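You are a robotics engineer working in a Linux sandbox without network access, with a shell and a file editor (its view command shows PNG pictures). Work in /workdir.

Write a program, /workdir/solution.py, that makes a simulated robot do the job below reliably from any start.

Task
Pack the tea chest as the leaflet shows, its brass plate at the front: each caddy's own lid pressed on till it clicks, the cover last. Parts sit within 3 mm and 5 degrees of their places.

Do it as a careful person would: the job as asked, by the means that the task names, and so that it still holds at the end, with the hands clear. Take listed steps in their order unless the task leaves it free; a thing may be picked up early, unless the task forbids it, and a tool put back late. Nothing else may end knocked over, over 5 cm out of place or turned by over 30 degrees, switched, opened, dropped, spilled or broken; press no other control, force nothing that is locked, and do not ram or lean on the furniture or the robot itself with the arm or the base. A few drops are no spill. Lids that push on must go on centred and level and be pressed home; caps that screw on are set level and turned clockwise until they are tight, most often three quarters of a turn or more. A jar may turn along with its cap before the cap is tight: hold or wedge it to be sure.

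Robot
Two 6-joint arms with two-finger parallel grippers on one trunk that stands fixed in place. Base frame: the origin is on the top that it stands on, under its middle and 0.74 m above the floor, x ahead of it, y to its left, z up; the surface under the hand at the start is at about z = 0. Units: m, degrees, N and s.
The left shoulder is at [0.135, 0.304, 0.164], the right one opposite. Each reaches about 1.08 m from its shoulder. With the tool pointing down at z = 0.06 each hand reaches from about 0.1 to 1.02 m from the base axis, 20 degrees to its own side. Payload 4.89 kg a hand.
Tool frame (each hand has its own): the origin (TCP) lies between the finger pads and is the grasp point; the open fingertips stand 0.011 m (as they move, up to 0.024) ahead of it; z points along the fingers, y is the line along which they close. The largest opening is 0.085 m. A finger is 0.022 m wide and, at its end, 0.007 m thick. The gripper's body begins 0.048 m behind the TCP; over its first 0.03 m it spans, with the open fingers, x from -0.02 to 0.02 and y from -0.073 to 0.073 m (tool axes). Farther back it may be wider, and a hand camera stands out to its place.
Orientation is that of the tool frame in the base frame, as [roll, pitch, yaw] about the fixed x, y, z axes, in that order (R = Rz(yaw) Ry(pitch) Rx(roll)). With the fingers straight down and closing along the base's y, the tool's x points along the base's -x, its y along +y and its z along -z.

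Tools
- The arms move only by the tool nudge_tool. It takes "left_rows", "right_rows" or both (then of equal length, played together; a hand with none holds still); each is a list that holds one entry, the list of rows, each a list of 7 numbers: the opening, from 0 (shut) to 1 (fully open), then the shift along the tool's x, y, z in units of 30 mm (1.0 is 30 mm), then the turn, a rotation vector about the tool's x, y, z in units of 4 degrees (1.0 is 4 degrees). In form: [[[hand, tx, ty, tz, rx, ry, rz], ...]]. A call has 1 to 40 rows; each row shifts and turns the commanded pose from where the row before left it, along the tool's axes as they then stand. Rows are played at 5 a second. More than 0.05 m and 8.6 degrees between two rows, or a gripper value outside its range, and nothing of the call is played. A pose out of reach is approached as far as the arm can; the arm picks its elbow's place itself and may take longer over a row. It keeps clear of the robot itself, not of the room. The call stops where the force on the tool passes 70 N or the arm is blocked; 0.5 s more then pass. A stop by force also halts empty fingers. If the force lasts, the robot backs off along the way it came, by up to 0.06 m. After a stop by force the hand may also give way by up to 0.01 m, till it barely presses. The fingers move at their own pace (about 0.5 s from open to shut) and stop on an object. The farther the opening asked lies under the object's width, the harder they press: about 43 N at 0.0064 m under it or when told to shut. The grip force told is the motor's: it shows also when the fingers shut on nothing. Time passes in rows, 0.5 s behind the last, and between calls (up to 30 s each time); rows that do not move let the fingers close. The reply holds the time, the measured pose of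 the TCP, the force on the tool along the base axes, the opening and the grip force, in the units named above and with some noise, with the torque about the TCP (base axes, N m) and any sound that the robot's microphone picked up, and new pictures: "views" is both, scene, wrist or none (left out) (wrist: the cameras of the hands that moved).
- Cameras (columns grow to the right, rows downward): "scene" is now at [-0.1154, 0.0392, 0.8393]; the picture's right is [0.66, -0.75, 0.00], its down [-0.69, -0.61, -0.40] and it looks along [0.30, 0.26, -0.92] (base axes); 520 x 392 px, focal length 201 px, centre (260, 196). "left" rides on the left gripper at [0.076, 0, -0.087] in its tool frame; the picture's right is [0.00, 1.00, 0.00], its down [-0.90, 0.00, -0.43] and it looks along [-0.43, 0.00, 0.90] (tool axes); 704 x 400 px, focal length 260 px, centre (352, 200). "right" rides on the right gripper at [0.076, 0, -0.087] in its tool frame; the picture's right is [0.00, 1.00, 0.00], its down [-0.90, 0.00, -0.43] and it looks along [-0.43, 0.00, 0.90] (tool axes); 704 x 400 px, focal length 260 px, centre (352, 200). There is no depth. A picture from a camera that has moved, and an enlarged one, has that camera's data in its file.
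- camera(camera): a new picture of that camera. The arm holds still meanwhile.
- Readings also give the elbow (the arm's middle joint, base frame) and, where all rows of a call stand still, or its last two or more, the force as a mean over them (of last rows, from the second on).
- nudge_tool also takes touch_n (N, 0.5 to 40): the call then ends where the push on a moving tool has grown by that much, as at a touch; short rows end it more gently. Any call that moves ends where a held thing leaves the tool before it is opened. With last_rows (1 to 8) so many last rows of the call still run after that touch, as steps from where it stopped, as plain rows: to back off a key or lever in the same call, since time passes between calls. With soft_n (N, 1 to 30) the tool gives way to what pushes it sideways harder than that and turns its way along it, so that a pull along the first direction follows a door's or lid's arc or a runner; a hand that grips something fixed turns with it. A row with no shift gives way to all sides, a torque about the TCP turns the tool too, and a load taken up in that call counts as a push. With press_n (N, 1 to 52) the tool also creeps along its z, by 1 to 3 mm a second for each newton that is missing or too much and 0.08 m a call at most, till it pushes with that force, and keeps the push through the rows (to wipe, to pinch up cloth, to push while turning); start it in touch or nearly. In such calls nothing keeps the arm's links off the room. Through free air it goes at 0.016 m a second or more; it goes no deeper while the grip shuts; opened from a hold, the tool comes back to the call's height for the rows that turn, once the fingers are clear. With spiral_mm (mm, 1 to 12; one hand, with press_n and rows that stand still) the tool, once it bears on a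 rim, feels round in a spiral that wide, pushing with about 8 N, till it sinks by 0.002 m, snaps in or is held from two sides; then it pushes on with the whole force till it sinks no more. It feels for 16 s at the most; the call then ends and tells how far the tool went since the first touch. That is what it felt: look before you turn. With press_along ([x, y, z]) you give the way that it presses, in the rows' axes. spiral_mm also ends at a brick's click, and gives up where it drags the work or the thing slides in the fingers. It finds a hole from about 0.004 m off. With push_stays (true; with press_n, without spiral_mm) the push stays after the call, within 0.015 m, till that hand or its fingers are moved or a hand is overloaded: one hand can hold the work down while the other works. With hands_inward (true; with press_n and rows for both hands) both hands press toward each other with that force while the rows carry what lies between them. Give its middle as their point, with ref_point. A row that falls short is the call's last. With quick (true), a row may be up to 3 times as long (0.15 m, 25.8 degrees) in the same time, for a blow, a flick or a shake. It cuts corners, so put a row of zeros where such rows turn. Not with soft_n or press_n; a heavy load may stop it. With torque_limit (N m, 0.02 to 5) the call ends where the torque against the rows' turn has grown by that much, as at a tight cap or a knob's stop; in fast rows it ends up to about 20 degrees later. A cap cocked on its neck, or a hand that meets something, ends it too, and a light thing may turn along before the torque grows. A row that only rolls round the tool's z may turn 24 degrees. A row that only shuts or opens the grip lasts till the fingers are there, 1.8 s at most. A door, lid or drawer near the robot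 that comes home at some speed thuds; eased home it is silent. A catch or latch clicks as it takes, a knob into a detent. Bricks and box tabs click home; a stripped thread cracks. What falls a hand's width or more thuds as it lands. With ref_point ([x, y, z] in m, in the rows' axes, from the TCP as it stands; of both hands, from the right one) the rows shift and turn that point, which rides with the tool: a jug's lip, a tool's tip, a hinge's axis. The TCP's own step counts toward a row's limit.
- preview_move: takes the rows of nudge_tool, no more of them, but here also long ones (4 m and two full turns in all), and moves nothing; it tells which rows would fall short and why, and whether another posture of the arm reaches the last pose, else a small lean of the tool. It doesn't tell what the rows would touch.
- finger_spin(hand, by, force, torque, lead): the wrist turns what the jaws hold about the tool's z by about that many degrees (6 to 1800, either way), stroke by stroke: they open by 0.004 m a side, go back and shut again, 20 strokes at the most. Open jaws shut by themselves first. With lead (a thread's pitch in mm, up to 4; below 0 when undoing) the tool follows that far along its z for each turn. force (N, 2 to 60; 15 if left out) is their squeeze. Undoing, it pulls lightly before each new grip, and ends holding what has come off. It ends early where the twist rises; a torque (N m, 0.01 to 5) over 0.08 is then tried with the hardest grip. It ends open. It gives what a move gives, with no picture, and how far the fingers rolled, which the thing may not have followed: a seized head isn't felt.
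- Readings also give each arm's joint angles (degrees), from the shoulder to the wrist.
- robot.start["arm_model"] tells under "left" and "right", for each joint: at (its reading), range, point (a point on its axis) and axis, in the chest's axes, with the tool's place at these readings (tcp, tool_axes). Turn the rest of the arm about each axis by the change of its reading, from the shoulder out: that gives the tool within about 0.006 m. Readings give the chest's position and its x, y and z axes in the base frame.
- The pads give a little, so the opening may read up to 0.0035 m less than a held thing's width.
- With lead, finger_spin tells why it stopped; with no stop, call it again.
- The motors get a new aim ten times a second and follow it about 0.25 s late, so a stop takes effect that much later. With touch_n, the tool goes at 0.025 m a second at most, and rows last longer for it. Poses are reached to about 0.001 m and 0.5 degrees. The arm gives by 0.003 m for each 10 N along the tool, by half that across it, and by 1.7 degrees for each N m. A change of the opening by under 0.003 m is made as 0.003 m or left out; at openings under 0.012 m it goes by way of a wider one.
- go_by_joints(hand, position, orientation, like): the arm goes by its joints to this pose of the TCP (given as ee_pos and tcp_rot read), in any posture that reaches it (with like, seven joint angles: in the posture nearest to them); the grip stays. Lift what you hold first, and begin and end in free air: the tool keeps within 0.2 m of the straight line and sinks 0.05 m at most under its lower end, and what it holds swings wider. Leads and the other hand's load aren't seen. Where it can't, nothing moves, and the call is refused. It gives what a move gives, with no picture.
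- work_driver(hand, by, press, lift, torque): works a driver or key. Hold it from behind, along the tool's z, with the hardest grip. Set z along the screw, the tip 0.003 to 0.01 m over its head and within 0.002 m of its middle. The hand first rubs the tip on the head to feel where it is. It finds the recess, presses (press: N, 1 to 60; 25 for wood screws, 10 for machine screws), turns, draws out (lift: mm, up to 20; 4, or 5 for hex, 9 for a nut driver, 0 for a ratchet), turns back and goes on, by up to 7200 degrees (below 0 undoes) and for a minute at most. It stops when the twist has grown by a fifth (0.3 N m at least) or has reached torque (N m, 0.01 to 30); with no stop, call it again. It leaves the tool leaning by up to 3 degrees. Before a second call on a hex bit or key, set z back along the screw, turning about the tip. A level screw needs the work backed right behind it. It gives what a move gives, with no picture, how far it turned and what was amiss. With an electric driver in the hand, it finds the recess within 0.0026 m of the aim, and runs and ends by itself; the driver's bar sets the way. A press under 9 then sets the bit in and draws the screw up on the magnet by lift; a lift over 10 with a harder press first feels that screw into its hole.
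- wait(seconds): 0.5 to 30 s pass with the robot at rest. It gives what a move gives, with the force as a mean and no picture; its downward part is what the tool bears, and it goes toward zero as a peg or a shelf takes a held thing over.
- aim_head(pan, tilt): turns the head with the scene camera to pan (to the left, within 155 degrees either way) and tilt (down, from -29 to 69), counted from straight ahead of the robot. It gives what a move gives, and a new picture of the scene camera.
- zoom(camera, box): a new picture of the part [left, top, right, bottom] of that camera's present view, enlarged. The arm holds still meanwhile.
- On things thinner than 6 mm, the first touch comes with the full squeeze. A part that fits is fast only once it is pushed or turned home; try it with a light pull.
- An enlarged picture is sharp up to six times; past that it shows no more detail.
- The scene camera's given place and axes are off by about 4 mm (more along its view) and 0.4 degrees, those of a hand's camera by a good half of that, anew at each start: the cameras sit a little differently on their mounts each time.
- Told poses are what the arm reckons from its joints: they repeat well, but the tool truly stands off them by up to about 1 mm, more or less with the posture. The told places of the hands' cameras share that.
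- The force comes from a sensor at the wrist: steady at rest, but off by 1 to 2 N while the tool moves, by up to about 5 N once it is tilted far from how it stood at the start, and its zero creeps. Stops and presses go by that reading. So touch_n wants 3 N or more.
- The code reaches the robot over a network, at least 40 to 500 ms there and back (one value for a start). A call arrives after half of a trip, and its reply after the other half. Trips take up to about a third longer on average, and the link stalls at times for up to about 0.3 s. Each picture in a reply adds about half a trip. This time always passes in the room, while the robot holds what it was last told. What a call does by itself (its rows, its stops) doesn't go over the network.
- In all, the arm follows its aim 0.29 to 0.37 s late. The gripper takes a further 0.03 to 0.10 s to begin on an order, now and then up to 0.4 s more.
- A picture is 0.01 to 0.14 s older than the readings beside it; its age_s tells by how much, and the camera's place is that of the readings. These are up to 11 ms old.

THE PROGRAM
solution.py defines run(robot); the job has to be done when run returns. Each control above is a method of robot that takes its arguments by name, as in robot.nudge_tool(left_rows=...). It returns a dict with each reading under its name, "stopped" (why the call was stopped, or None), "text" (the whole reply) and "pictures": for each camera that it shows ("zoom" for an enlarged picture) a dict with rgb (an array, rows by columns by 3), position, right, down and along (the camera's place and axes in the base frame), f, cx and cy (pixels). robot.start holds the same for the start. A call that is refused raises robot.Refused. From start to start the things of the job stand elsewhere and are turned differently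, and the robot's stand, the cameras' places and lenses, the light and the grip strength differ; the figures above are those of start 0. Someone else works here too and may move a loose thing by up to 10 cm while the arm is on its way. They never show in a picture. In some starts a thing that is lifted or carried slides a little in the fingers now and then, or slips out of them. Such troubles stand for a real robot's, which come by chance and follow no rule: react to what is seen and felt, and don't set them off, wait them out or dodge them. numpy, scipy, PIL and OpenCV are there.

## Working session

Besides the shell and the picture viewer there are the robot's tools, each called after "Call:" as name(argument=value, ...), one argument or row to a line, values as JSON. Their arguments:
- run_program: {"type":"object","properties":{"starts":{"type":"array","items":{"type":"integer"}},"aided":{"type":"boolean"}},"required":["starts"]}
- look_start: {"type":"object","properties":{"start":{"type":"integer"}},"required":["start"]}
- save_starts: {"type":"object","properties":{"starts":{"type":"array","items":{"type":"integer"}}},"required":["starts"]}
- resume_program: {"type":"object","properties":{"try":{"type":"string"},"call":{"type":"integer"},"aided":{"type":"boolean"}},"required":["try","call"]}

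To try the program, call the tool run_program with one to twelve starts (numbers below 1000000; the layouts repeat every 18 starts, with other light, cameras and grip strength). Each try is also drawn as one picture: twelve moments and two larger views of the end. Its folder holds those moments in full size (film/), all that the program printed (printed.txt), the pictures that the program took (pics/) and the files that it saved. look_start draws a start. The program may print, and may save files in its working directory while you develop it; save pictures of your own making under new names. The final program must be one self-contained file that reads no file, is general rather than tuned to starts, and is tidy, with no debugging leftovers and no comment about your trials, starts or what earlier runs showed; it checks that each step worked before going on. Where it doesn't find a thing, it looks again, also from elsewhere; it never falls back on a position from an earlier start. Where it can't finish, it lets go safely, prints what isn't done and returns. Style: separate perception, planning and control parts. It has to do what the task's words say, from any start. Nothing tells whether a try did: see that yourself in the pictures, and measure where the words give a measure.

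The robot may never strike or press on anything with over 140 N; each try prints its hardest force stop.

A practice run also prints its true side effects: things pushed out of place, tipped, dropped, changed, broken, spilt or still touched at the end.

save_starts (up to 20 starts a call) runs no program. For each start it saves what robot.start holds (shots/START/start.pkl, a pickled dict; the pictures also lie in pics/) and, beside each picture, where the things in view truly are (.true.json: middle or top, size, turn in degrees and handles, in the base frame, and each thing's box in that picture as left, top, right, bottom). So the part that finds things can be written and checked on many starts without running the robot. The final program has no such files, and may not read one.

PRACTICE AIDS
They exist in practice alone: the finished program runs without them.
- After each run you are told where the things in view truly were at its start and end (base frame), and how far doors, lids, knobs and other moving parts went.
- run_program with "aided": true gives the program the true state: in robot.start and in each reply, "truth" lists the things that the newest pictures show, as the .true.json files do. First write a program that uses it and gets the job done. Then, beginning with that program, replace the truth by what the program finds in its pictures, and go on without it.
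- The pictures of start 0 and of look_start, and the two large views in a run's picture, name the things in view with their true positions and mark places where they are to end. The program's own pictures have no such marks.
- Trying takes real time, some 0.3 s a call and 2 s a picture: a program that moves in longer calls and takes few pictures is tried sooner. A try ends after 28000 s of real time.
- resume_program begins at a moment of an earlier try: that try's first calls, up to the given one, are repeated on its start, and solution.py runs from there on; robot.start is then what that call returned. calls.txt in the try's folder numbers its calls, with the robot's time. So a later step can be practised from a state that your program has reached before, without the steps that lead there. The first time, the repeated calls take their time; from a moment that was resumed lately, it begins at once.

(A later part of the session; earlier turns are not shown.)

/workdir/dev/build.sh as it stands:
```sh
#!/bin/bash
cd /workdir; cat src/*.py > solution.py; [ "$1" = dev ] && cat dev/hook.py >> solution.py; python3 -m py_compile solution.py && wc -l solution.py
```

View /workdir/pics/a.png

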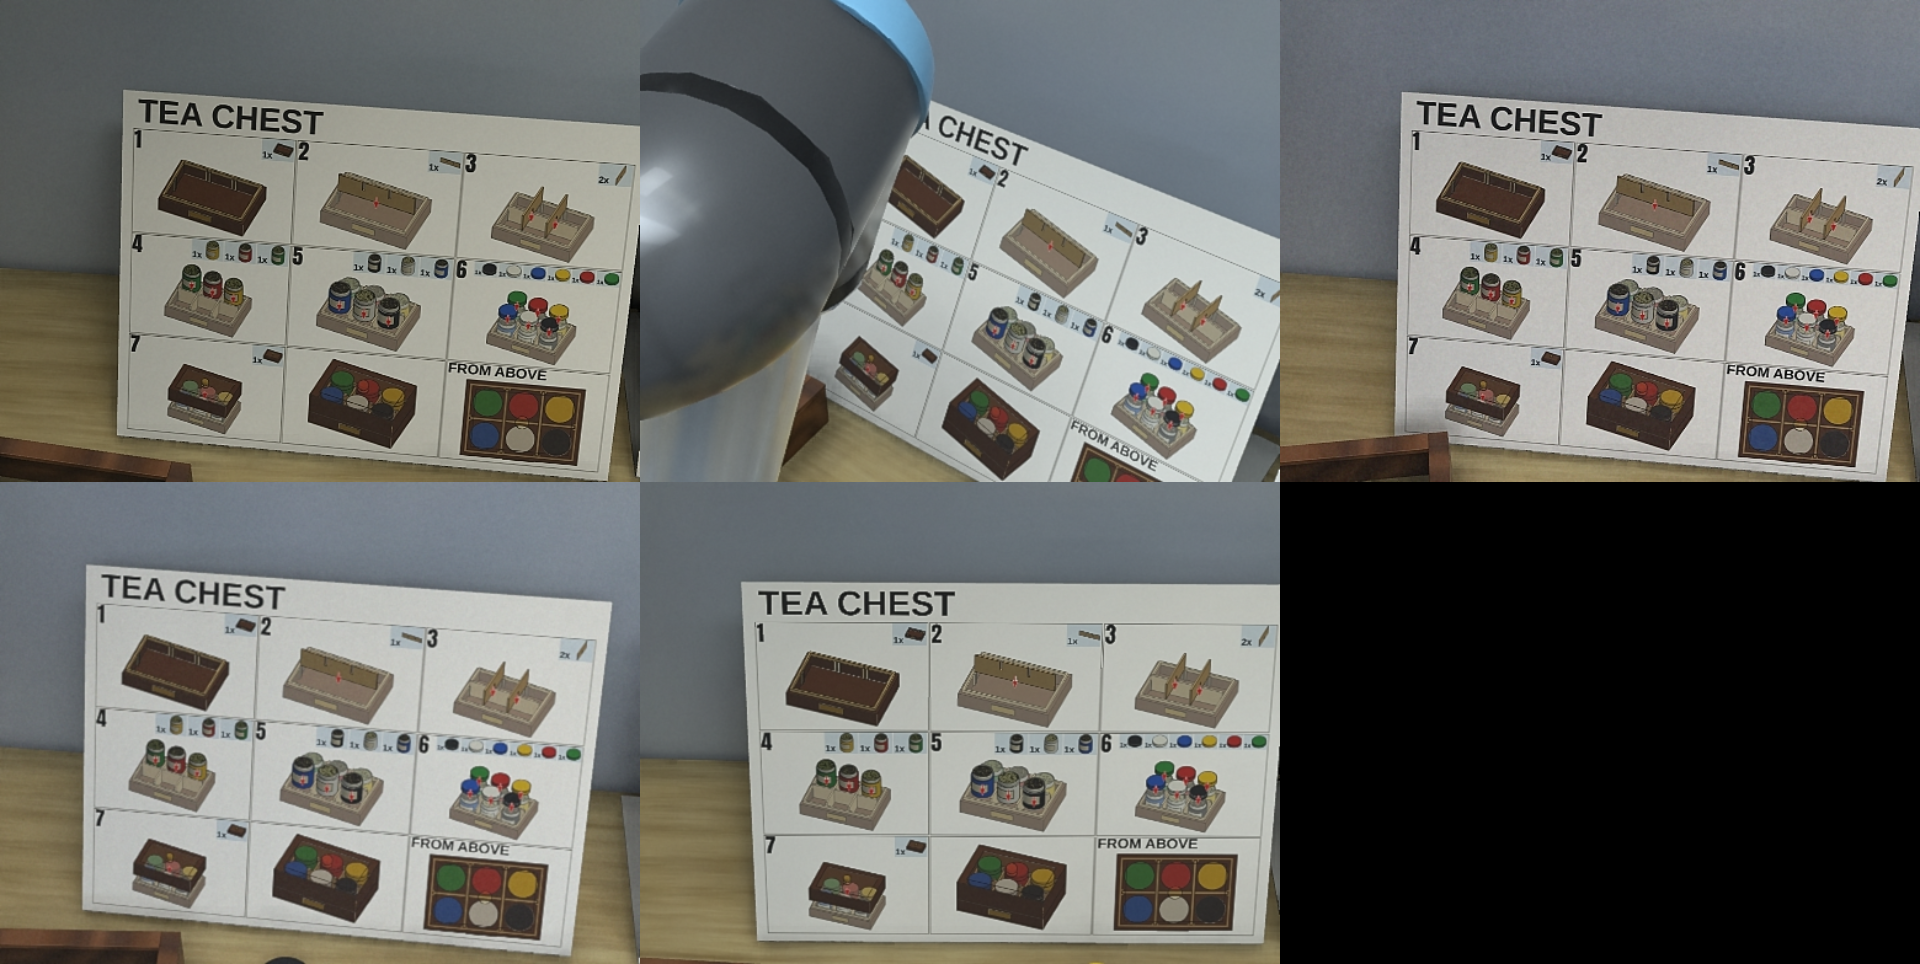

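Call:
run_program(
  starts=[1008,1009,1010,1012,1013,1014,1015,1016,1017,1018,1019,1021],
  aided=false,
)

```text
start 1008: the program ran to its end; ended at 961 s after 719 calls; force stops 0; side effects: none; picture: runs/059_start1008/film.png
truly, at the start (base frame, m): green tea caddy middle [0.223, 0.137, 0.03], turned -2.0 degrees; red tea caddy middle [0.061, 0.156, 0.03], turned 16.0 degrees; yellow tea caddy middle [0.242, 0.204, 0.03], turned -90.0 degrees; blue tea caddy middle [0.101, 0.233, 0.03], turned -81.0 degrees; white tea caddy middle [0.183, 0.057, 0.03], turned -105.0 degrees; black tea caddy middle [0.135, 0.147, 0.03], turned -99.0 degrees; chest cover middle [0.339, 0.668, 0.037], turned -96.0 degrees; green caddy lid middle [0.288, 0.023, 0.008], turned -91.0 degrees; red caddy lid middle [0.31, 0.221, 0.008], turned -100.0 degrees; yellow caddy lid middle [0.374, 0.298, 0.008], turned -9.0 degrees; blue caddy lid middle [0.38, 0.133, 0.008], turned -95.0 degrees; white caddy lid middle [0.392, 0.22, 0.008], turned -87.0 degrees; black caddy lid middle [0.374, 0.388, 0.008], turned -83.0 degrees; leaflet middle [0.537, 0.42, 0.133], turned -90.0 degrees; leaflet middle [0.543, -0.065, 0.133], turned -90.0 degrees; tea glass middle [0.395, -0.125, 0.053], turned -90.0 degrees
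truly, at the end (base frame, m): long divider middle [0.239, 0.385, 0.03], turned 90.0 degrees; short divider middle [0.239, 0.414, 0.03], turned -180.0 degrees; short divider middle [0.239, 0.356, 0.03], turned 180.0 degrees; green tea caddy middle [0.268, 0.443, 0.038], turned -90.0 degrees; red tea caddy middle [0.269, 0.386, 0.038], turned -91.0 degrees; yellow tea caddy middle [0.268, 0.328, 0.038], turned -89.0 degrees; blue tea caddy middle [0.21, 0.443, 0.038], turned -89.0 degrees; white tea caddy middle [0.21, 0.385, 0.038], turned -90.0 degrees; chest cover middle [0.239, 0.384, 0.071], turned -90.0 degrees; green caddy lid middle [0.268, 0.443, 0.066], turned -136.0 degrees; red caddy lid middle [0.269, 0.386, 0.066], turned -56.0 degrees; yellow caddy lid middle [0.268, 0.328, 0.066], turned -57.0 degrees; blue caddy lid middle [0.21, 0.443, 0.066], turned 40.0 degrees; white caddy lid middle [0.21, 0.385, 0.066], turned -41.0 degrees; black caddy lid middle [0.211, 0.327, 0.066], turned -36.0 degrees; tea chest middle [0.238, 0.385, 0.021], turned -90.0 degrees
The tea chest is packed.

start 1009: the program ran to its end; ended at 884 s after 666 calls; force stops 0; side effects: none; picture: runs/059_start1009/film.png
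truly, at the start (base frame, m): long divider middle [0.287, 0.62, 0.026], turned -90.0 degrees; short divider middle [0.247, 0.62, 0.026], turned -90.0 degrees; short divider middle [0.207, 0.62, 0.026], turned -90.0 degrees; green tea caddy middle [0.289, 0.148, 0.03], turned -81.0 degrees; red tea caddy middle [0.122, 0.161, 0.03], turned -88.0 degrees; yellow tea caddy middle [0.291, 0.241, 0.03], turned -83.0 degrees; blue tea caddy middle [0.162, 0.347, 0.03], turned -84.0 degrees; white tea caddy middle [0.202, 0.036, 0.03], turned -119.0 degrees; black tea caddy middle [0.197, 0.146, 0.03], turned -78.0 degrees; chest cover middle [0.414, 0.61, 0.037], turned -95.0 degrees; green caddy lid middle [0.299, 0.019, 0.008], turned -52.0 degrees; red caddy lid middle [0.375, 0.225, 0.008], turned -101.0 degrees; yellow caddy lid middle [0.433, 0.304, 0.008], turned -103.0 degrees; blue caddy lid middle [0.393, 0.149, 0.008], turned -95.0 degrees; white caddy lid middle [0.457, 0.225, 0.008], turned -81.0 degrees; black caddy lid middle [0.434, 0.453, 0.008], turned -110.0 degrees
truly, at the end (base frame, m): long divider middle [0.288, 0.384, 0.03], turned -90.0 degrees; short divider middle [0.288, 0.413, 0.03], turned 180.0 degrees; short divider middle [0.288, 0.355, 0.03], turned 179.0 degrees; green tea caddy middle [0.317, 0.443, 0.038], turned -89.0 degrees; red tea caddy middle [0.317, 0.384, 0.038], turned -91.0 degrees; yellow tea caddy middle [0.318, 0.327, 0.038], turned -90.0 degrees; blue tea caddy middle [0.26, 0.442, 0.038], turned -90.0 degrees; white tea caddy middle [0.259, 0.384, 0.038], turned -90.0 degrees; black tea caddy middle [0.26, 0.327, 0.038], turned -91.0 degrees; chest cover middle [0.288, 0.384, 0.071], turned -90.0 degrees; green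 caddy lid middle [0.317, 0.443, 0.066], turned -7.0 degrees; red caddy lid middle [0.317, 0.384, 0.066], turned -56.0 degrees; yellow caddy lid middle [0.318, 0.327, 0.066], turned -58.0 degrees; blue caddy lid middle [0.26, 0.442, 0.066], turned -51.0 degrees; white caddy lid middle [0.259, 0.384, 0.066], turned -36.0 degrees; black caddy lid middle [0.26, 0.327, 0.066], turned 159.0 degrees
The tea chest is packed.

start 1010: the program ran to its end; ended at 990 s after 735 calls; force stops 0; side effects: none; picture: runs/059_start1010/film.png
truly, at the start (base frame, m): long divider middle [0.287, 0.62, 0.026], turned -90.0 degrees; short divider middle [0.247, 0.62, 0.026], turned -90.0 degrees; short divider middle [0.207, 0.62, 0.026], turned -90.0 degrees; green tea caddy middle [0.294, 0.144, 0.03], turned -80.0 degrees; red tea caddy middle [0.108, 0.195, 0.03], turned -62.0 degrees; yellow tea caddy middle [0.293, 0.239, 0.03], turned -93.0 degrees; blue tea caddy middle [0.209, 0.233, 0.03], turned -73.0 degrees; white tea caddy middle [0.227, 0.048, 0.03], turned -38.0 degrees; black tea caddy middle [0.214, 0.139, 0.03], turned -77.0 degrees; chest cover middle [0.384, 0.649, 0.037], turned -83.0 degrees; green caddy lid middle [0.333, 0.067, 0.008], turned -80.0 degrees; red caddy lid middle [0.36, 0.233, 0.008], turned -85.0 degrees; yellow caddy lid middle [0.429, 0.311, 0.008], turned -87.0 degrees; blue caddy lid middle [0.397, 0.147, 0.008], turned -80.0 degrees; white caddy lid middle [0.445, 0.223, 0.008], turned -72.0 degrees; black caddy lid middle [0.408, 0.477, 0.008], turned -116.0 degrees
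truly, at the end (base frame, m): long divider middle [0.289, 0.383, 0.03], turned 90.0 degrees; short divider middle [0.289, 0.412, 0.03], turned -180.0 degrees; short divider middle [0.289, 0.355, 0.03], turned 180.0 degrees; green tea caddy middle [0.318, 0.443, 0.038], turned -90.0 degrees; red tea caddy middle [0.318, 0.384, 0.038], turned -91.0 degrees; yellow tea caddy middle [0.319, 0.325, 0.038], turned -90.0 degrees; blue tea caddy middle [0.261, 0.442, 0.038], turned -91.0 degrees; white tea caddy middle [0.26, 0.384, 0.038], turned -91.0 degrees; black tea caddy middle [0.261, 0.325, 0.038], turned -91.0 degrees; chest cover middle [0.288, 0.384, 0.071], turned -90.0 degrees; green caddy lid middle [0.318, 0.443, 0.066], turned -34.0 degrees; red caddy lid middle [0.318, 0.384, 0.066], turned -85.0 degrees; yellow caddy lid middle [0.319, 0.325, 0.066], turned -131.0 degrees; blue caddy lid middle [0.261, 0.442, 0.066], turned -126.0 degrees; white caddy lid middle [0.26, 0.384, 0.066], turned -116.0 degrees; black caddy lid middle [0.261, 0.325, 0.066], turned -161.0 degrees
white caddy: the fingers did not close on it
The tea chest is packed.

start 1012: the program ran to its end; ended at 897 s after 663 calls; force stops 0; side effects: none; picture: runs/059_start1012/film.png
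truly, at the start (base frame, m): long divider middle [0.287, 0.22, 0.026], turned -90.0 degrees; short divider middle [0.247, 0.22, 0.026], turned -90.0 degrees; short divider middle [0.207, 0.22, 0.026], turned -90.0 degrees; green tea caddy middle [0.285, -0.24, 0.03], turned -86.0 degrees; red tea caddy middle [0.141, -0.29, 0.03], turned -101.0 degrees; yellow tea caddy middle [0.285, -0.168, 0.03], turned -99.0 degrees; blue tea caddy middle [0.135, -0.069, 0.03], turned -78.0 degrees; white tea caddy middle [0.273, -0.34, 0.03], turned -104.0 degrees; black tea caddy middle [0.2, -0.18, 0.03], turned -121.0 degrees; chest cover middle [0.4, 0.222, 0.037], turned -92.0 degrees; green caddy lid middle [0.456, -0.308, 0.008], turned -89.0 degrees; red caddy lid middle [0.366, -0.166, 0.008], turned -91.0 degrees; yellow caddy lid middle [0.436, -0.112, 0.008], turned -81.0 degrees; blue caddy lid middle [0.373, -0.271, 0.008], turned -87.0 degrees; white caddy lid middle [0.435, -0.183, 0.008], turned -99.0 degrees; black caddy lid middle [0.413, -0.015, 0.008], turned -71.0 degrees
truly, at the end (base frame, m): long divider middle [0.289, -0.016, 0.03], turned -90.0 degrees; short divider middle [0.289, 0.013, 0.03], turned 1.0 degrees; short divider middle [0.29, -0.045, 0.03], turned 0.0 degrees; green tea caddy middle [0.317, 0.042, 0.038], turned -90.0 degrees; red tea caddy middle [0.319, -0.017, 0.038], turned -90.0 degrees; yellow tea caddy middle [0.318, -0.075, 0.038], turned -90.0 degrees; blue tea caddy middle [0.26, 0.041, 0.038], turned -89.0 degrees; white tea caddy middle [0.26, -0.017, 0.038], turned -90.0 degrees; black tea caddy middle [0.261, -0.076, 0.038], turned -90.0 degrees; chest cover middle [0.289, -0.016, 0.071], turned -90.0 degrees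; green caddy lid middle [0.317, 0.042, 0.066], turned -133.0 degrees; red caddy lid middle [0.319, -0.017, 0.066], turned -1.0 degrees; yellow caddy lid middle [0.318, -0.075, 0.066], turned -170.0 degrees; blue caddy lid middle [0.26, 0.041, 0.066], turned -131.0 degrees; white caddy lid middle [0.26, -0.017, 0.066], turned -144.0 degrees; black caddy lid middle [0.261, -0.076, 0.066], turned -116.0 degrees
blue caddy: the fingers did not close on it
The tea chest is packed.

start 1013: the program ran to its end; ended at 981 s after 805 calls; force stops 0; side effects: none; picture: runs/059_start1013/film.png
truly, at the start (base frame, m): long divider middle [0.287, 0.22, 0.026], turned -90.0 degrees; short divider middle [0.247, 0.22, 0.026], turned -90.0 degrees; short divider middle [0.207, 0.22, 0.026], turned -90.0 degrees; green tea caddy middle [0.298, -0.258, 0.03], turned -83.0 degrees; red tea caddy middle [0.119, -0.219, 0.03], turned -73.0 degrees; yellow tea caddy middle [0.282, -0.177, 0.03], turned -89.0 degrees; blue tea caddy middle [0.118, -0.109, 0.03], turned -86.0 degrees; white tea caddy middle [0.293, -0.344, 0.03], turned -92.0 degrees; black tea caddy middle [0.196, -0.16, 0.03], turned -68.0 degrees; chest cover middle [0.383, 0.329, 0.037], turned 93.0 degrees; green caddy lid middle [0.367, -0.345, 0.008], turned -83.0 degrees; red caddy lid middle [0.383, -0.182, 0.008], turned -92.0 degrees; yellow caddy lid middle [0.443, -0.1, 0.008], turned 172.0 degrees; blue caddy lid middle [0.4, -0.269, 0.008], turned -98.0 degrees; white caddy lid middle [0.447, -0.18, 0.008], turned -90.0 degrees; black caddy lid middle [0.44, -0.007, 0.008], turned -105.0 degrees
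truly, at the end (base frame, m): long divider middle [0.287, -0.014, 0.03], turned -90.0 degrees; short divider middle [0.287, 0.015, 0.03], turned 180.0 degrees; short divider middle [0.286, -0.043, 0.03], turned 180.0 degrees; green tea caddy middle [0.315, 0.044, 0.038], turned -90.0 degrees; red tea caddy middle [0.316, -0.014, 0.038], turned -90.0 degrees; yellow tea caddy middle [0.317, -0.072, 0.038], turned -91.0 degrees; blue tea caddy middle [0.258, 0.044, 0.038], turned -91.0 degrees; white tea caddy middle [0.258, -0.013, 0.038], turned -90.0 degrees; black tea caddy middle [0.258, -0.07, 0.038], turned -90.0 degrees; chest cover middle [0.287, -0.014, 0.071], turned 90.0 degrees; green caddy lid middle [0.315, 0.044, 0.066], turned -38.0 degrees; red caddy lid middle [0.316, -0.014, 0.066], turned -48.0 degrees; yellow caddy lid middle [0.317, -0.072, 0.066], turned -144.0 degrees; blue caddy lid middle [0.258, 0.044, 0.066], turned -53.0 degrees; white caddy lid middle [0.258, -0.013, 0.066], turned -45.0 degrees; black caddy lid middle [0.258, -0.07, 0.066], turned -60.0 degrees
blue caddy: the left arm stopped: stopped in row 1 (left hand): the held thing left the tool; the commanded pose is now the measured one
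The tea chest is packed.

start 1014: the program ran to its end; ended at 1082 s after 720 calls; force stops 0; side effects: none; picture: runs/059_start1014/film.png
truly, at the start (base frame, m): long divider middle [0.287, 0.22, 0.026], turned -90.0 degrees; short divider middle [0.247, 0.22, 0.026], turned -90.0 degrees; short divider middle [0.207, 0.22, 0.026], turned -90.0 degrees; green tea caddy middle [0.29, -0.244, 0.03], turned -85.0 degrees; red tea caddy middle [0.067, -0.197, 0.03], turned -17.0 degrees; yellow tea caddy middle [0.281, -0.16, 0.03], turned -80.0 degrees; blue tea caddy middle [0.115, -0.113, 0.03], turned -102.0 degrees; white tea caddy middle [0.198, -0.363, 0.03], turned -65.0 degrees; black tea caddy middle [0.167, -0.228, 0.03], turned -115.0 degrees; chest cover middle [0.374, 0.201, 0.037], turned -90.0 degrees; green caddy lid middle [0.396, -0.34, 0.008], turned -120.0 degrees; red caddy lid middle [0.372, -0.176, 0.008], turned -83.0 degrees; yellow caddy lid middle [0.412, -0.1, 0.008], turned -90.0 degrees; blue caddy lid middle [0.444, -0.254, 0.008], turned -64.0 degrees; white caddy lid middle [0.447, -0.18, 0.008], turned -90.0 degrees; black caddy lid middle [0.423, -0.02, 0.008], turned 164.0 degrees
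truly, at the end (base frame, m): long divider middle [0.286, -0.016, 0.03], turned -90.0 degrees; short divider middle [0.286, 0.013, 0.03], turned 180.0 degrees; short divider middle [0.286, -0.046, 0.03], turned 180.0 degrees; green tea caddy middle [0.316, 0.041, 0.038], turned -90.0 degrees; red tea caddy middle [0.316, -0.017, 0.038], turned -89.0 degrees; yellow tea caddy middle [0.316, -0.075, 0.038], turned -91.0 degrees; blue tea caddy middle [0.258, 0.041, 0.038], turned -90.0 degrees; white tea caddy middle [0.258, -0.018, 0.038], turned -90.0 degrees; black tea caddy middle [0.257, -0.076, 0.038], turned -91.0 degrees; chest cover middle [0.286, -0.017, 0.071], turned -90.0 degrees; green caddy lid middle [0.316, 0.041, 0.066], turned -76.0 degrees; red caddy lid middle [0.315, -0.017, 0.067], turned -39.0 degrees; yellow caddy lid middle [0.316, -0.075, 0.066], turned -46.0 degrees; blue caddy lid middle [0.258, 0.041, 0.066], turned -4.0 degrees; white caddy lid middle [0.258, -0.018, 0.066], turned -51.0 degrees; black caddy lid middle [0.257, -0.076, 0.066], turned -152.0 degrees
blue lid: the fingers did not close on it
The tea chest is packed.

start 1015: the program ran to its end; ended at 1556 s after 900 calls; force stops 0; side effects: none; picture: runs/059_start1015/film.png
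truly, at the start (base frame, m): long divider middle [0.287, 0.67, 0.026], turned -90.0 degrees; short divider middle [0.247, 0.67, 0.026], turned -90.0 degrees; short divider middle [0.207, 0.67, 0.026], turned -90.0 degrees; green tea caddy middle [0.302, 0.204, 0.03], turned -95.0 degrees; yellow tea caddy middle [0.298, 0.285, 0.03], turned -81.0 degrees; white tea caddy middle [0.266, 0.124, 0.03], turned -54.0 degrees; chest cover middle [0.385, 0.643, 0.037], turned -90.0 degrees; green caddy lid middle [0.442, 0.133, 0.008], turned -92.0 degrees; red caddy lid middle [0.375, 0.285, 0.008], turned -8.0 degrees; yellow caddy lid middle [0.408, 0.355, 0.008], turned 92.0 degrees; blue caddy lid middle [0.392, 0.203, 0.008], turned -90.0 degrees; white caddy lid middle [0.448, 0.271, 0.008], turned -96.0 degrees; black caddy lid middle [0.405, 0.43, 0.008], turned -111.0 degrees; tea chest middle [0.287, 0.435, 0.021], turned -90.0 degrees; leaflet middle [0.593, -0.015, 0.133], turned -90.0 degrees; tea glass middle [0.445, -0.075, 0.053], turned -90.0 degrees
truly, at the end (base frame, m): long divider middle [0.29, 0.437, 0.03], turned -90.0 degrees; short divider middle [0.29, 0.466, 0.03], turned -180.0 degrees; short divider middle [0.29, 0.408, 0.03], turned 180.0 degrees; green tea caddy middle [0.32, 0.496, 0.038], turned -91.0 degrees; red tea caddy middle [0.319, 0.437, 0.038], turned -90.0 degrees; yellow tea caddy middle [0.318, 0.379, 0.038], turned -89.0 degrees; blue tea caddy middle [0.26, 0.495, 0.038], turned -91.0 degrees; white tea caddy middle [0.261, 0.438, 0.038], turned -90.0 degrees; black tea caddy middle [0.26, 0.38, 0.038], turned -90.0 degrees; chest cover middle [0.289, 0.437, 0.071], turned -90.0 degrees; green caddy lid middle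 [0.32, 0.496, 0.066], turned -137.0 degrees; red caddy lid middle [0.319, 0.437, 0.066], turned 36.0 degrees; yellow caddy lid middle [0.318, 0.379, 0.066], turned -178.0 degrees; blue caddy lid middle [0.26, 0.495, 0.066], turned -135.0 degrees; white caddy lid middle [0.261, 0.438, 0.066], turned -142.0 degrees; black caddy lid middle [0.26, 0.38, 0.066], turned -53.0 degrees
white caddy: the right arm stopped: stopped in row 2 (right hand): the held thing left the tool; the commanded pose is now the measured one
white caddy: the fingers did not close on it
white caddy: the fingers did not close on it
black lid: the fingers did not close on it
The tea chest is packed.

start 1016: the program ran to its end; ended at 832 s after 664 calls; force stops 0; side effects: none; picture: runs/059_start1016/film.png
truly, at the start (base frame, m): long divider middle [0.337, 0.27, 0.026], turned -90.0 degrees; short divider middle [0.297, 0.27, 0.026], turned -90.0 degrees; short divider middle [0.257, 0.27, 0.026], turned -90.0 degrees; green tea caddy middle [0.332, -0.21, 0.03], turned -92.0 degrees; red tea caddy middle [0.135, -0.248, 0.03], turned -58.0 degrees; yellow tea caddy middle [0.334, -0.122, 0.03], turned -94.0 degrees; blue tea caddy middle [0.16, 0.001, 0.03], turned -124.0 degrees; white tea caddy middle [0.34, -0.317, 0.03], turned -63.0 degrees; black tea caddy middle [0.248, -0.238, 0.03], turned -98.0 degrees; chest cover middle [0.436, 0.259, 0.037], turned -93.0 degrees; green caddy lid middle [0.488, -0.223, 0.008], turned -86.0 degrees; red caddy lid middle [0.407, -0.119, 0.008], turned -91.0 degrees; yellow caddy lid middle [0.458, -0.054, 0.008], turned -92.0 degrees; blue caddy lid middle [0.405, -0.207, 0.008], turned -81.0 degrees; white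 caddy lid middle [0.476, -0.123, 0.008], turned -78.0 degrees; black caddy lid middle [0.47, 0.088, 0.008], turned 22.0 degrees
truly, at the end (base frame, m): long divider middle [0.336, 0.033, 0.03], turned -90.0 degrees; short divider middle [0.336, 0.063, 0.03], turned 180.0 degrees; short divider middle [0.335, 0.005, 0.03], turned 180.0 degrees; green tea caddy middle [0.365, 0.091, 0.038], turned -90.0 degrees; red tea caddy middle [0.365, 0.034, 0.038], turned -91.0 degrees; yellow tea caddy middle [0.365, -0.025, 0.038], turned -90.0 degrees; blue tea caddy middle [0.307, 0.092, 0.038], turned -90.0 degrees; white tea caddy middle [0.306, 0.034, 0.038], turned -90.0 degrees; chest cover middle [0.335, 0.034, 0.071], turned -90.0 degrees; green caddy lid middle [0.365, 0.091, 0.066], turned -42.0 degrees; red caddy lid middle [0.365, 0.034, 0.066], turned -1.0 degrees; yellow caddy lid middle [0.365, -0.025, 0.066], turned -48.0 degrees; blue caddy lid middle [0.307, 0.092, 0.066], turned -36.0 degrees; white caddy lid middle [0.306, 0.034, 0.066], turned -34.0 degrees; black caddy lid middle [0.307, -0.023, 0.066], turned 21.0 degrees; tea chest middle [0.335, 0.034, 0.021], turned -90.0 degrees
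The tea chest is packed.

start 1017: the program ran to its end; ended at 895 s after 648 calls; force stops 0; side effects: none; picture: runs/059_start1017/film.png
truly, at the start (base frame, m): long divider middle [0.337, 0.67, 0.026], turned -90.0 degrees; short divider middle [0.297, 0.67, 0.026], turned -90.0 degrees; short divider middle [0.257, 0.67, 0.026], turned -90.0 degrees; green tea caddy middle [0.337, 0.2, 0.03], turned -90.0 degrees; red tea caddy middle [0.177, 0.161, 0.03], turned -86.0 degrees; yellow tea caddy middle [0.332, 0.289, 0.03], turned -90.0 degrees; blue tea caddy middle [0.21, 0.306, 0.03], turned -76.0 degrees; white tea caddy middle [0.276, 0.099, 0.03], turned -80.0 degrees; black tea caddy middle [0.254, 0.2, 0.03], turned -90.0 degrees; chest cover middle [0.431, 0.669, 0.037], turned -96.0 degrees; green caddy lid middle [0.495, 0.105, 0.008], turned -105.0 degrees; red caddy lid middle [0.429, 0.284, 0.008], turned -96.0 degrees; yellow caddy lid middle [0.449, 0.364, 0.008], turned -96.0 degrees; blue caddy lid middle [0.431, 0.189, 0.008], turned -76.0 degrees; white caddy lid middle [0.511, 0.242, 0.008], turned -112.0 degrees; black caddy lid middle [0.45, 0.43, 0.008], turned -90.0 degrees
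truly, at the end (base frame, m): long divider middle [0.34, 0.437, 0.03], turned 90.0 degrees; short divider middle [0.34, 0.466, 0.03], turned -180.0 degrees; short divider middle [0.341, 0.408, 0.03], turned 180.0 degrees; green tea caddy middle [0.37, 0.495, 0.038], turned -90.0 degrees; red tea caddy middle [0.368, 0.437, 0.038], turned -91.0 degrees; yellow tea caddy middle [0.37, 0.379, 0.038], turned -90.0 degrees; blue tea caddy middle [0.311, 0.495, 0.038], turned -90.0 degrees; white tea caddy middle [0.312, 0.437, 0.038], turned -90.0 degrees; black tea caddy middle [0.312, 0.379, 0.038], turned -91.0 degrees; chest cover middle [0.341, 0.436, 0.071], turned -90.0 degrees; green caddy lid middle [0.37, 0.495, 0.066], turned -149.0 degrees; red caddy lid middle [0.368, 0.437, 0.066], turned -52.0 degrees; yellow caddy lid middle [0.37, 0.379, 0.066], turned -95.0 degrees; blue caddy lid middle [0.311, 0.495, 0.066], turned -121.0 degrees; white caddy lid middle [0.312, 0.437, 0.066], turned -157.0 degrees; black caddy lid middle [0.312, 0.379, 0.066], turned -135.0 degrees
The tea chest is packed.

start 1018: the program ran to its end; ended at 912 s after 666 calls; force stops 0; side effects: none; picture: runs/059_start1018/film.png
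truly, at the start (base frame, m): long divider middle [0.287, 0.22, 0.026], turned -90.0 degrees; short divider middle [0.247, 0.22, 0.026], turned -90.0 degrees; short divider middle [0.207, 0.22, 0.026], turned -90.0 degrees; green tea caddy middle [0.296, -0.259, 0.03], turned -90.0 degrees; red tea caddy middle [0.075, -0.249, 0.03], turned -75.0 degrees; yellow tea caddy middle [0.28, -0.162, 0.03], turned -83.0 degrees; blue tea caddy middle [0.159, -0.075, 0.03], turned -105.0 degrees; white tea caddy middle [0.203, -0.335, 0.03], turned -67.0 degrees; black tea caddy middle [0.211, -0.24, 0.03], turned -115.0 degrees; chest cover middle [0.389, 0.218, 0.037], turned -85.0 degrees; green caddy lid middle [0.367, -0.349, 0.008], turned -105.0 degrees; red caddy lid middle [0.373, -0.179, 0.008], turned -87.0 degrees; yellow caddy lid middle [0.436, -0.107, 0.008], turned -72.0 degrees; blue caddy lid middle [0.397, -0.259, 0.008], turned -79.0 degrees; white caddy lid middle [0.447, -0.18, 0.008], turned -90.0 degrees; black caddy lid middle [0.42, 0.04, 0.008], turned -106.0 degrees
truly, at the end (base frame, m): long divider middle [0.289, -0.015, 0.03], turned -90.0 degrees; short divider middle [0.29, 0.014, 0.03], turned 0.0 degrees; short divider middle [0.289, -0.044, 0.03], turned 0.0 degrees; green tea caddy middle [0.319, 0.043, 0.038], turned -90.0 degrees; red tea caddy middle [0.318, -0.014, 0.038], turned -90.0 degrees; yellow tea caddy middle [0.319, -0.073, 0.038], turned -89.0 degrees; blue tea caddy middle [0.261, 0.043, 0.038], turned -90.0 degrees; white tea caddy middle [0.26, -0.015, 0.038], turned -90.0 degrees; chest cover middle [0.289, -0.015, 0.071], turned -90.0 degrees; green caddy lid middle [0.319, 0.043, 0.066], turned -150.0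 degrees; red caddy lid middle [0.318, -0.014, 0.066], turned -35.0 degrees; yellow caddy lid middle [0.319, -0.073, 0.066], turned -162.0 degrees; blue caddy lid middle [0.261, 0.043, 0.066], turned -124.0 degrees; white caddy lid middle [0.26, -0.015, 0.066], turned -45.0 degrees; black caddy lid middle [0.261, -0.074, 0.066], turned -151.0 degrees; tea chest middle [0.289, -0.015, 0.021], turned -90.0 degrees
The tea chest is packed.

start 1019: the program ran to its end; ended at 1231 s after 693 calls; force stops 0; side effects: none; picture: runs/059_start1019/film.png
truly, at the start (base frame, m): long divider middle [0.337, 0.27, 0.026], turned -90.0 degrees; short divider middle [0.297, 0.27, 0.026], turned -90.0 degrees; short divider middle [0.257, 0.27, 0.026], turned -90.0 degrees; green tea caddy middle [0.332, -0.205, 0.03], turned -180.0 degrees; red tea caddy middle [0.143, -0.246, 0.03], turned -75.0 degrees; yellow tea caddy middle [0.34, -0.12, 0.03], turned -88.0 degrees; blue tea caddy middle [0.176, -0.071, 0.03], turned -70.0 degrees; white tea caddy middle [0.245, -0.295, 0.03], turned -102.0 degrees; black tea caddy middle [0.197, -0.15, 0.03], turned -66.0 degrees; chest cover middle [0.424, 0.285, 0.037], turned -89.0 degrees; green caddy lid middle [0.422, -0.302, 0.008], turned 176.0 degrees; red caddy lid middle [0.409, -0.129, 0.008], turned -99.0 degrees; yellow caddy lid middle [0.459, -0.039, 0.008], turned -83.0 degrees; blue caddy lid middle [0.441, -0.228, 0.008], turned -94.0 degrees; white caddy lid middle [0.478, -0.157, 0.008], turned 178.0 degrees; black caddy lid middle [0.461, 0.08, 0.008], turned -101.0 degrees
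truly, at the end (base frame, m): long divider middle [0.338, 0.035, 0.03], turned -89.0 degrees; short divider middle [0.337, 0.064, 0.03], turned 0.0 degrees; short divider middle [0.339, 0.006, 0.03], turned 0.0 degrees; green tea caddy middle [0.367, 0.092, 0.038], turned -89.0 degrees; red tea caddy middle [0.368, 0.035, 0.038], turned -90.0 degrees; yellow tea caddy middle [0.367, -0.023, 0.038], turned -90.0 degrees; blue tea caddy middle [0.31, 0.092, 0.038], turned -90.0 degrees; white tea caddy middle [0.31, 0.034, 0.038], turned -89.0 degrees; chest cover middle [0.338, 0.035, 0.071], turned -90.0 degrees; green caddy lid middle [0.367, 0.092, 0.066], turned 87.0 degrees; red caddy lid middle [0.368, 0.035, 0.066], turned -144.0 degrees; yellow caddy lid middle [0.367, -0.023, 0.066], turned -127.0 degrees; blue caddy lid middle [0.31, 0.092, 0.066], turned -139.0 degrees; white caddy lid middle [0.31, 0.034, 0.066], turned 134.0 degrees; black caddy lid middle [0.309, -0.023, 0.066], turned -55.0 degrees; tea chest middle [0.337, 0.035, 0.021], turned -90.0 degrees
long divider: the left arm stopped: stopped in row 2 (left hand): the force on the tool changed by as much as was asked; the commanded pose now lies on the row's line, as far along as the tool got
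long divider: the left arm stopped: stopped in row 2 (left hand): the force on the tool changed by as much as was asked; the commanded pose now lies on the row's line, as far along as the tool got
The tea chest is packed.

start 1021: the program ran to its end; ended at 853 s after 694 calls; force stops 0; side effects: none; picture: runs/059_start1021/film.png
truly, at the start (base frame, m): long divider middle [0.287, 0.67, 0.026], turned -90.0 degrees; short divider middle [0.247, 0.67, 0.026], turned -90.0 degrees; short divider middle [0.207, 0.67, 0.026], turned -90.0 degrees; green tea caddy middle [0.297, 0.205, 0.03], turned -85.0 degrees; red tea caddy middle [0.129, 0.237, 0.03], turned -77.0 degrees; yellow tea caddy middle [0.298, 0.293, 0.03], turned -80.0 degrees; blue tea caddy middle [0.207, 0.266, 0.03], turned -92.0 degrees; white tea caddy middle [0.214, 0.084, 0.03], turned -101.0 degrees; black tea caddy middle [0.21, 0.181, 0.03], turned -80.0 degrees; chest cover middle [0.407, 0.68, 0.037], turned -90.0 degrees; green caddy lid middle [0.362, 0.125, 0.008], turned -96.0 degrees; red caddy lid middle [0.372, 0.283, 0.008], turned -83.0 degrees; yellow caddy lid middle [0.417, 0.356, 0.008], turned -82.0 degrees; blue caddy lid middle [0.429, 0.175, 0.008], turned -92.0 degrees; white caddy lid middle [0.442, 0.279, 0.008], turned -91.0 degrees; black caddy lid middle [0.404, 0.476, 0.008], turned -86.0 degrees
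truly, at the end (base frame, m): long divider middle [0.289, 0.437, 0.03], turned -90.0 degrees; short divider middle [0.289, 0.465, 0.03], turned -180.0 degrees; short divider middle [0.289, 0.407, 0.03], turned 180.0 degrees; green tea caddy middle [0.318, 0.494, 0.038], turned -91.0 degrees; red tea caddy middle [0.318, 0.436, 0.038], turned -91.0 degrees; yellow tea caddy middle [0.318, 0.378, 0.038], turned -90.0 degrees; blue tea caddy middle [0.26, 0.495, 0.038], turned -91.0 degrees; black tea caddy middle [0.26, 0.379, 0.038], turned -90.0 degrees; chest cover middle [0.288, 0.436, 0.071], turned -90.0 degrees; green caddy lid middle [0.318, 0.494, 0.066], turned -141.0 degrees; red caddy lid middle [0.318, 0.436, 0.067], turned -39.0 degrees; yellow caddy lid middle [0.318, 0.378, 0.066], turned -37.0 degrees; blue caddy lid middle [0.26, 0.495, 0.066], turned -138.0 degrees; white caddy lid middle [0.261, 0.436, 0.066], turned -136.0 degrees; black caddy lid middle [0.26, 0.379, 0.066], turned -131.0 degrees; tea chest middle [0.289, 0.436, 0.021], turned -90.0 degrees
The tea chest is packed.
```

```bash
cd /workdir; ls runs/059_start1014; sed -n 1,5p runs/059_start1014/calls.txt | cut -c1-300; grep -n -i "snap\|click\|heard\|press_n" runs/059_start1014/calls.txt | cut -c1-260 | head -30
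```

```text
calls.txt
film
film.png
pics
printed.txt
solution.py
1 0.2 s preview_move
2 3.6 s nudge_tool
3 4.0 s preview_move
4 7.3 s nudge_tool
5 7.7 s zoom
```

```bash
cd /workdir; sed -n 44,60p dev/hook.py | cut -c1-260; cat runs/05[37]_*/log.txt | grep -o "heard .* gap" | sort | uniq -c | sort -rn | head; dev/build.sh dev
```

```text
_picture = Arm.picture
def _pic(s, box):
    v = _picture(s, box)
    _SHOTS.append(dict(jpg=cv2.imencode('.jpg', _S['rgb'][..., ::-1], [cv2.IMWRITE_JPEG_QUALITY, 97, cv2.IMWRITE_JPEG_SAMPLING_FACTOR, cv2.IMWRITE_JPEG_SAMPLING_FACTOR_444])[1] if len(_SHOTS) < 230 else None, packed=set(_S['job'].packed), call=_S['n'], pic=_S[
                       things={n: (t.kind.name, t.pose) for n, t in _S['job'].things.items()}))
    _log(f" picture#{len(_SHOTS)-1}", s.side, _p(s.tool), f"f{v.f:.0f}")
    return v
Arm.picture = _pic
_follow = Arm.follow
def _f(s, poses, **k):
    r = _follow(s, poses, **k)
    if poses and (len(poses) > 1 and poses[-1] is poses[-2] or k): _log('      at', _p(s.tool), 'aim', poses[-1][:3, 3] * 1000, 'F', s.force, *k.values())
    return r
Arm.follow = _f
def _wrap(name):
    f = getattr(Job, name)
    def g(s, *a, **k):
    150 heard None gap
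    120 heard snap gap
      2 heard thud gap
2715 solution.py
```

Call:
run_program(
  starts=[1014,1021,1019],
  aided=false,
)

```text
start 1014: the program ran to its end; ended at 1054 s after 695 calls; force stops 0; side effects: none; picture: runs/060_start1014/film.png
truly, at the start (base frame, m): long divider middle [0.287, 0.22, 0.026], turned -90.0 degrees; short divider middle [0.247, 0.22, 0.026], turned -90.0 degrees; short divider middle [0.207, 0.22, 0.026], turned -90.0 degrees; green tea caddy middle [0.29, -0.244, 0.03], turned -85.0 degrees; red tea caddy middle [0.067, -0.197, 0.03], turned -17.0 degrees; yellow tea caddy middle [0.281, -0.16, 0.03], turned -80.0 degrees; blue tea caddy middle [0.115, -0.113, 0.03], turned -102.0 degrees; white tea caddy middle [0.198, -0.363, 0.03], turned -65.0 degrees; black tea caddy middle [0.167, -0.228, 0.03], turned -115.0 degrees; chest cover middle [0.374, 0.201, 0.037], turned -90.0 degrees; green caddy lid middle [0.396, -0.34, 0.008], turned -120.0 degrees; red caddy lid middle [0.372, -0.176, 0.008], turned -83.0 degrees; yellow caddy lid middle [0.412, -0.1, 0.008], turned -90.0 degrees; blue caddy lid middle [0.444, -0.254, 0.008], turned -64.0 degrees; white caddy lid middle [0.447, -0.18, 0.008], turned -90.0 degrees; black caddy lid middle [0.423, -0.02, 0.008], turned 164.0 degrees
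truly, at the end (base frame, m): long divider middle [0.286, -0.016, 0.03], turned -90.0 degrees; short divider middle [0.286, 0.013, 0.03], turned 180.0 degrees; short divider middle [0.285, -0.045, 0.03], turned 180.0 degrees; green tea caddy middle [0.315, 0.042, 0.038], turned -90.0 degrees; red tea caddy middle [0.314, -0.017, 0.038], turned -90.0 degrees; yellow tea caddy middle [0.315, -0.074, 0.038], turned -90.0 degrees; blue tea caddy middle [0.257, 0.042, 0.038], turned -90.0 degrees; white tea caddy middle [0.257, -0.017, 0.038], turned -90.0 degrees; chest cover middle [0.285, -0.016, 0.071], turned -90.0 degrees; green caddy lid middle [0.315, 0.042, 0.066], turned -76.0 degrees; red caddy lid middle [0.314, -0.017, 0.067], turned -38.0 degrees; yellow caddy lid middle [0.315, -0.074, 0.066], turned -136.0 degrees; blue caddy lid middle [0.257, 0.042, 0.066], turned -65.0 degrees; white caddy lid middle [0.257, -0.017, 0.066], turned -45.0 degrees; black caddy lid middle [0.256, -0.073, 0.067], turned -153.0 degrees; tea chest middle [0.285, -0.016, 0.021], turned -90.0 degrees
yellow caddy: the yellow caddy was not where it had been
The tea chest is packed.
16 done real 948 cpu 59 sim 1054 calls 695 pics 100

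start 1021: the program ran to its end; ended at 1025 s after 796 calls; force stops 0; side effects: none; picture: runs/060_start1021/film.png
truly, at the start (base frame, m): long divider middle [0.287, 0.67, 0.026], turned -90.0 degrees; short divider middle [0.247, 0.67, 0.026], turned -90.0 degrees; short divider middle [0.207, 0.67, 0.026], turned -90.0 degrees; green tea caddy middle [0.297, 0.205, 0.03], turned -85.0 degrees; red tea caddy middle [0.129, 0.237, 0.03], turned -77.0 degrees; yellow tea caddy middle [0.298, 0.293, 0.03], turned -80.0 degrees; blue tea caddy middle [0.207, 0.266, 0.03], turned -92.0 degrees; white tea caddy middle [0.214, 0.084, 0.03], turned -101.0 degrees; black tea caddy middle [0.21, 0.181, 0.03], turned -80.0 degrees; chest cover middle [0.407, 0.68, 0.037], turned -90.0 degrees; green caddy lid middle [0.362, 0.125, 0.008], turned -96.0 degrees; red caddy lid middle [0.372, 0.283, 0.008], turned -83.0 degrees; yellow caddy lid middle [0.417, 0.356, 0.008], turned -82.0 degrees; blue caddy lid middle [0.429, 0.175, 0.008], turned -92.0 degrees; white caddy lid middle [0.442, 0.279, 0.008], turned -91.0 degrees; black caddy lid middle [0.404, 0.476, 0.008], turned -86.0 degrees
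truly, at the end (base frame, m): long divider middle [0.289, 0.436, 0.03], turned -90.0 degrees; short divider middle [0.289, 0.465, 0.03], turned -180.0 degrees; short divider middle [0.29, 0.407, 0.03], turned 180.0 degrees; green tea caddy middle [0.318, 0.494, 0.038], turned -89.0 degrees; red tea caddy middle [0.319, 0.436, 0.038], turned -90.0 degrees; yellow tea caddy middle [0.32, 0.378, 0.038], turned -90.0 degrees; blue tea caddy middle [0.261, 0.494, 0.038], turned -90.0 degrees; black tea caddy middle [0.26, 0.379, 0.038], turned -90.0 degrees; chest cover middle [0.289, 0.436, 0.071], turned -90.0 degrees; green caddy lid middle [0.318, 0.494, 0.066], turned -141.0 degrees; red caddy lid middle [0.319, 0.436, 0.066], turned -128.0 degrees; yellow caddy lid middle [0.32, 0.378, 0.066], turned -126.0 degrees; blue caddy lid middle [0.261, 0.494, 0.066], turned -137.0 degrees; white caddy lid middle [0.26, 0.436, 0.066], turned -136.0 degrees; black caddy lid middle [0.26, 0.379, 0.066], turned -130.0 degrees; tea chest middle [0.289, 0.436, 0.021], turned -90.0 degrees
green caddy: the green caddy was not where it had been
blue caddy: the fingers did not close on it
The tea chest is packed.
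16 done real 931 cpu 81 sim 1025 calls 796 pics 106

start 1019: the program ran to its end; ended at 1152 s after 663 calls; force stops 0; side effects: none; picture: runs/060_start1019/film.png
truly, at the start (base frame, m): long divider middle [0.337, 0.27, 0.026], turned -90.0 degrees; short divider middle [0.297, 0.27, 0.026], turned -90.0 degrees; short divider middle [0.257, 0.27, 0.026], turned -90.0 degrees; green tea caddy middle [0.332, -0.205, 0.03], turned -180.0 degrees; red tea caddy middle [0.143, -0.246, 0.03], turned -75.0 degrees; yellow tea caddy middle [0.34, -0.12, 0.03], turned -88.0 degrees; blue tea caddy middle [0.176, -0.071, 0.03], turned -70.0 degrees; white tea caddy middle [0.245, -0.295, 0.03], turned -102.0 degrees; black tea caddy middle [0.197, -0.15, 0.03], turned -66.0 degrees; chest cover middle [0.424, 0.285, 0.037], turned -89.0 degrees; green caddy lid middle [0.422, -0.302, 0.008], turned 176.0 degrees; red caddy lid middle [0.409, -0.129, 0.008], turned -99.0 degrees; yellow caddy lid middle [0.459, -0.039, 0.008], turned -83.0 degrees; blue caddy lid middle [0.441, -0.228, 0.008], turned -94.0 degrees; white caddy lid middle [0.478, -0.157, 0.008], turned 178.0 degrees; black caddy lid middle [0.461, 0.08, 0.008], turned -101.0 degrees
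truly, at the end (base frame, m): long divider middle [0.338, 0.033, 0.03], turned -89.0 degrees; short divider middle [0.337, 0.062, 0.03], turned 0.0 degrees; short divider middle [0.338, 0.004, 0.03], turned 0.0 degrees; green tea caddy middle [0.366, 0.091, 0.038], turned -90.0 degrees; red tea caddy middle [0.367, 0.034, 0.038], turned -90.0 degrees; yellow tea caddy middle [0.367, -0.025, 0.038], turned -90.0 degrees; blue tea caddy middle [0.309, 0.091, 0.038], turned -90.0 degrees; white tea caddy middle [0.309, 0.032, 0.038], turned -89.0 degrees; chest cover middle [0.338, 0.033, 0.071], turned -90.0 degrees; green caddy lid middle [0.366, 0.091, 0.066], turned 87.0 degrees; red caddy lid middle [0.367, 0.034, 0.066], turned -144.0 degrees; yellow caddy lid middle [0.367, -0.025, 0.066], turned -127.0 degrees; blue caddy lid middle [0.309, 0.091, 0.066], turned -50.0 degrees; white caddy lid middle [0.309, 0.032, 0.066], turned 134.0 degrees; black caddy lid middle [0.309, -0.025, 0.066], turned -56.0 degrees; tea chest middle [0.337, 0.033, 0.021], turned -90.0 degrees
long divider: the left arm stopped: stopped in row 2 (left hand): the force on the tool changed by as much as was asked; the commanded pose now lies on the row's line, as far along as the tool got
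The tea chest is packed.
16 done real 1016 cpu 83 sim 1152 calls 663 pics 96
```

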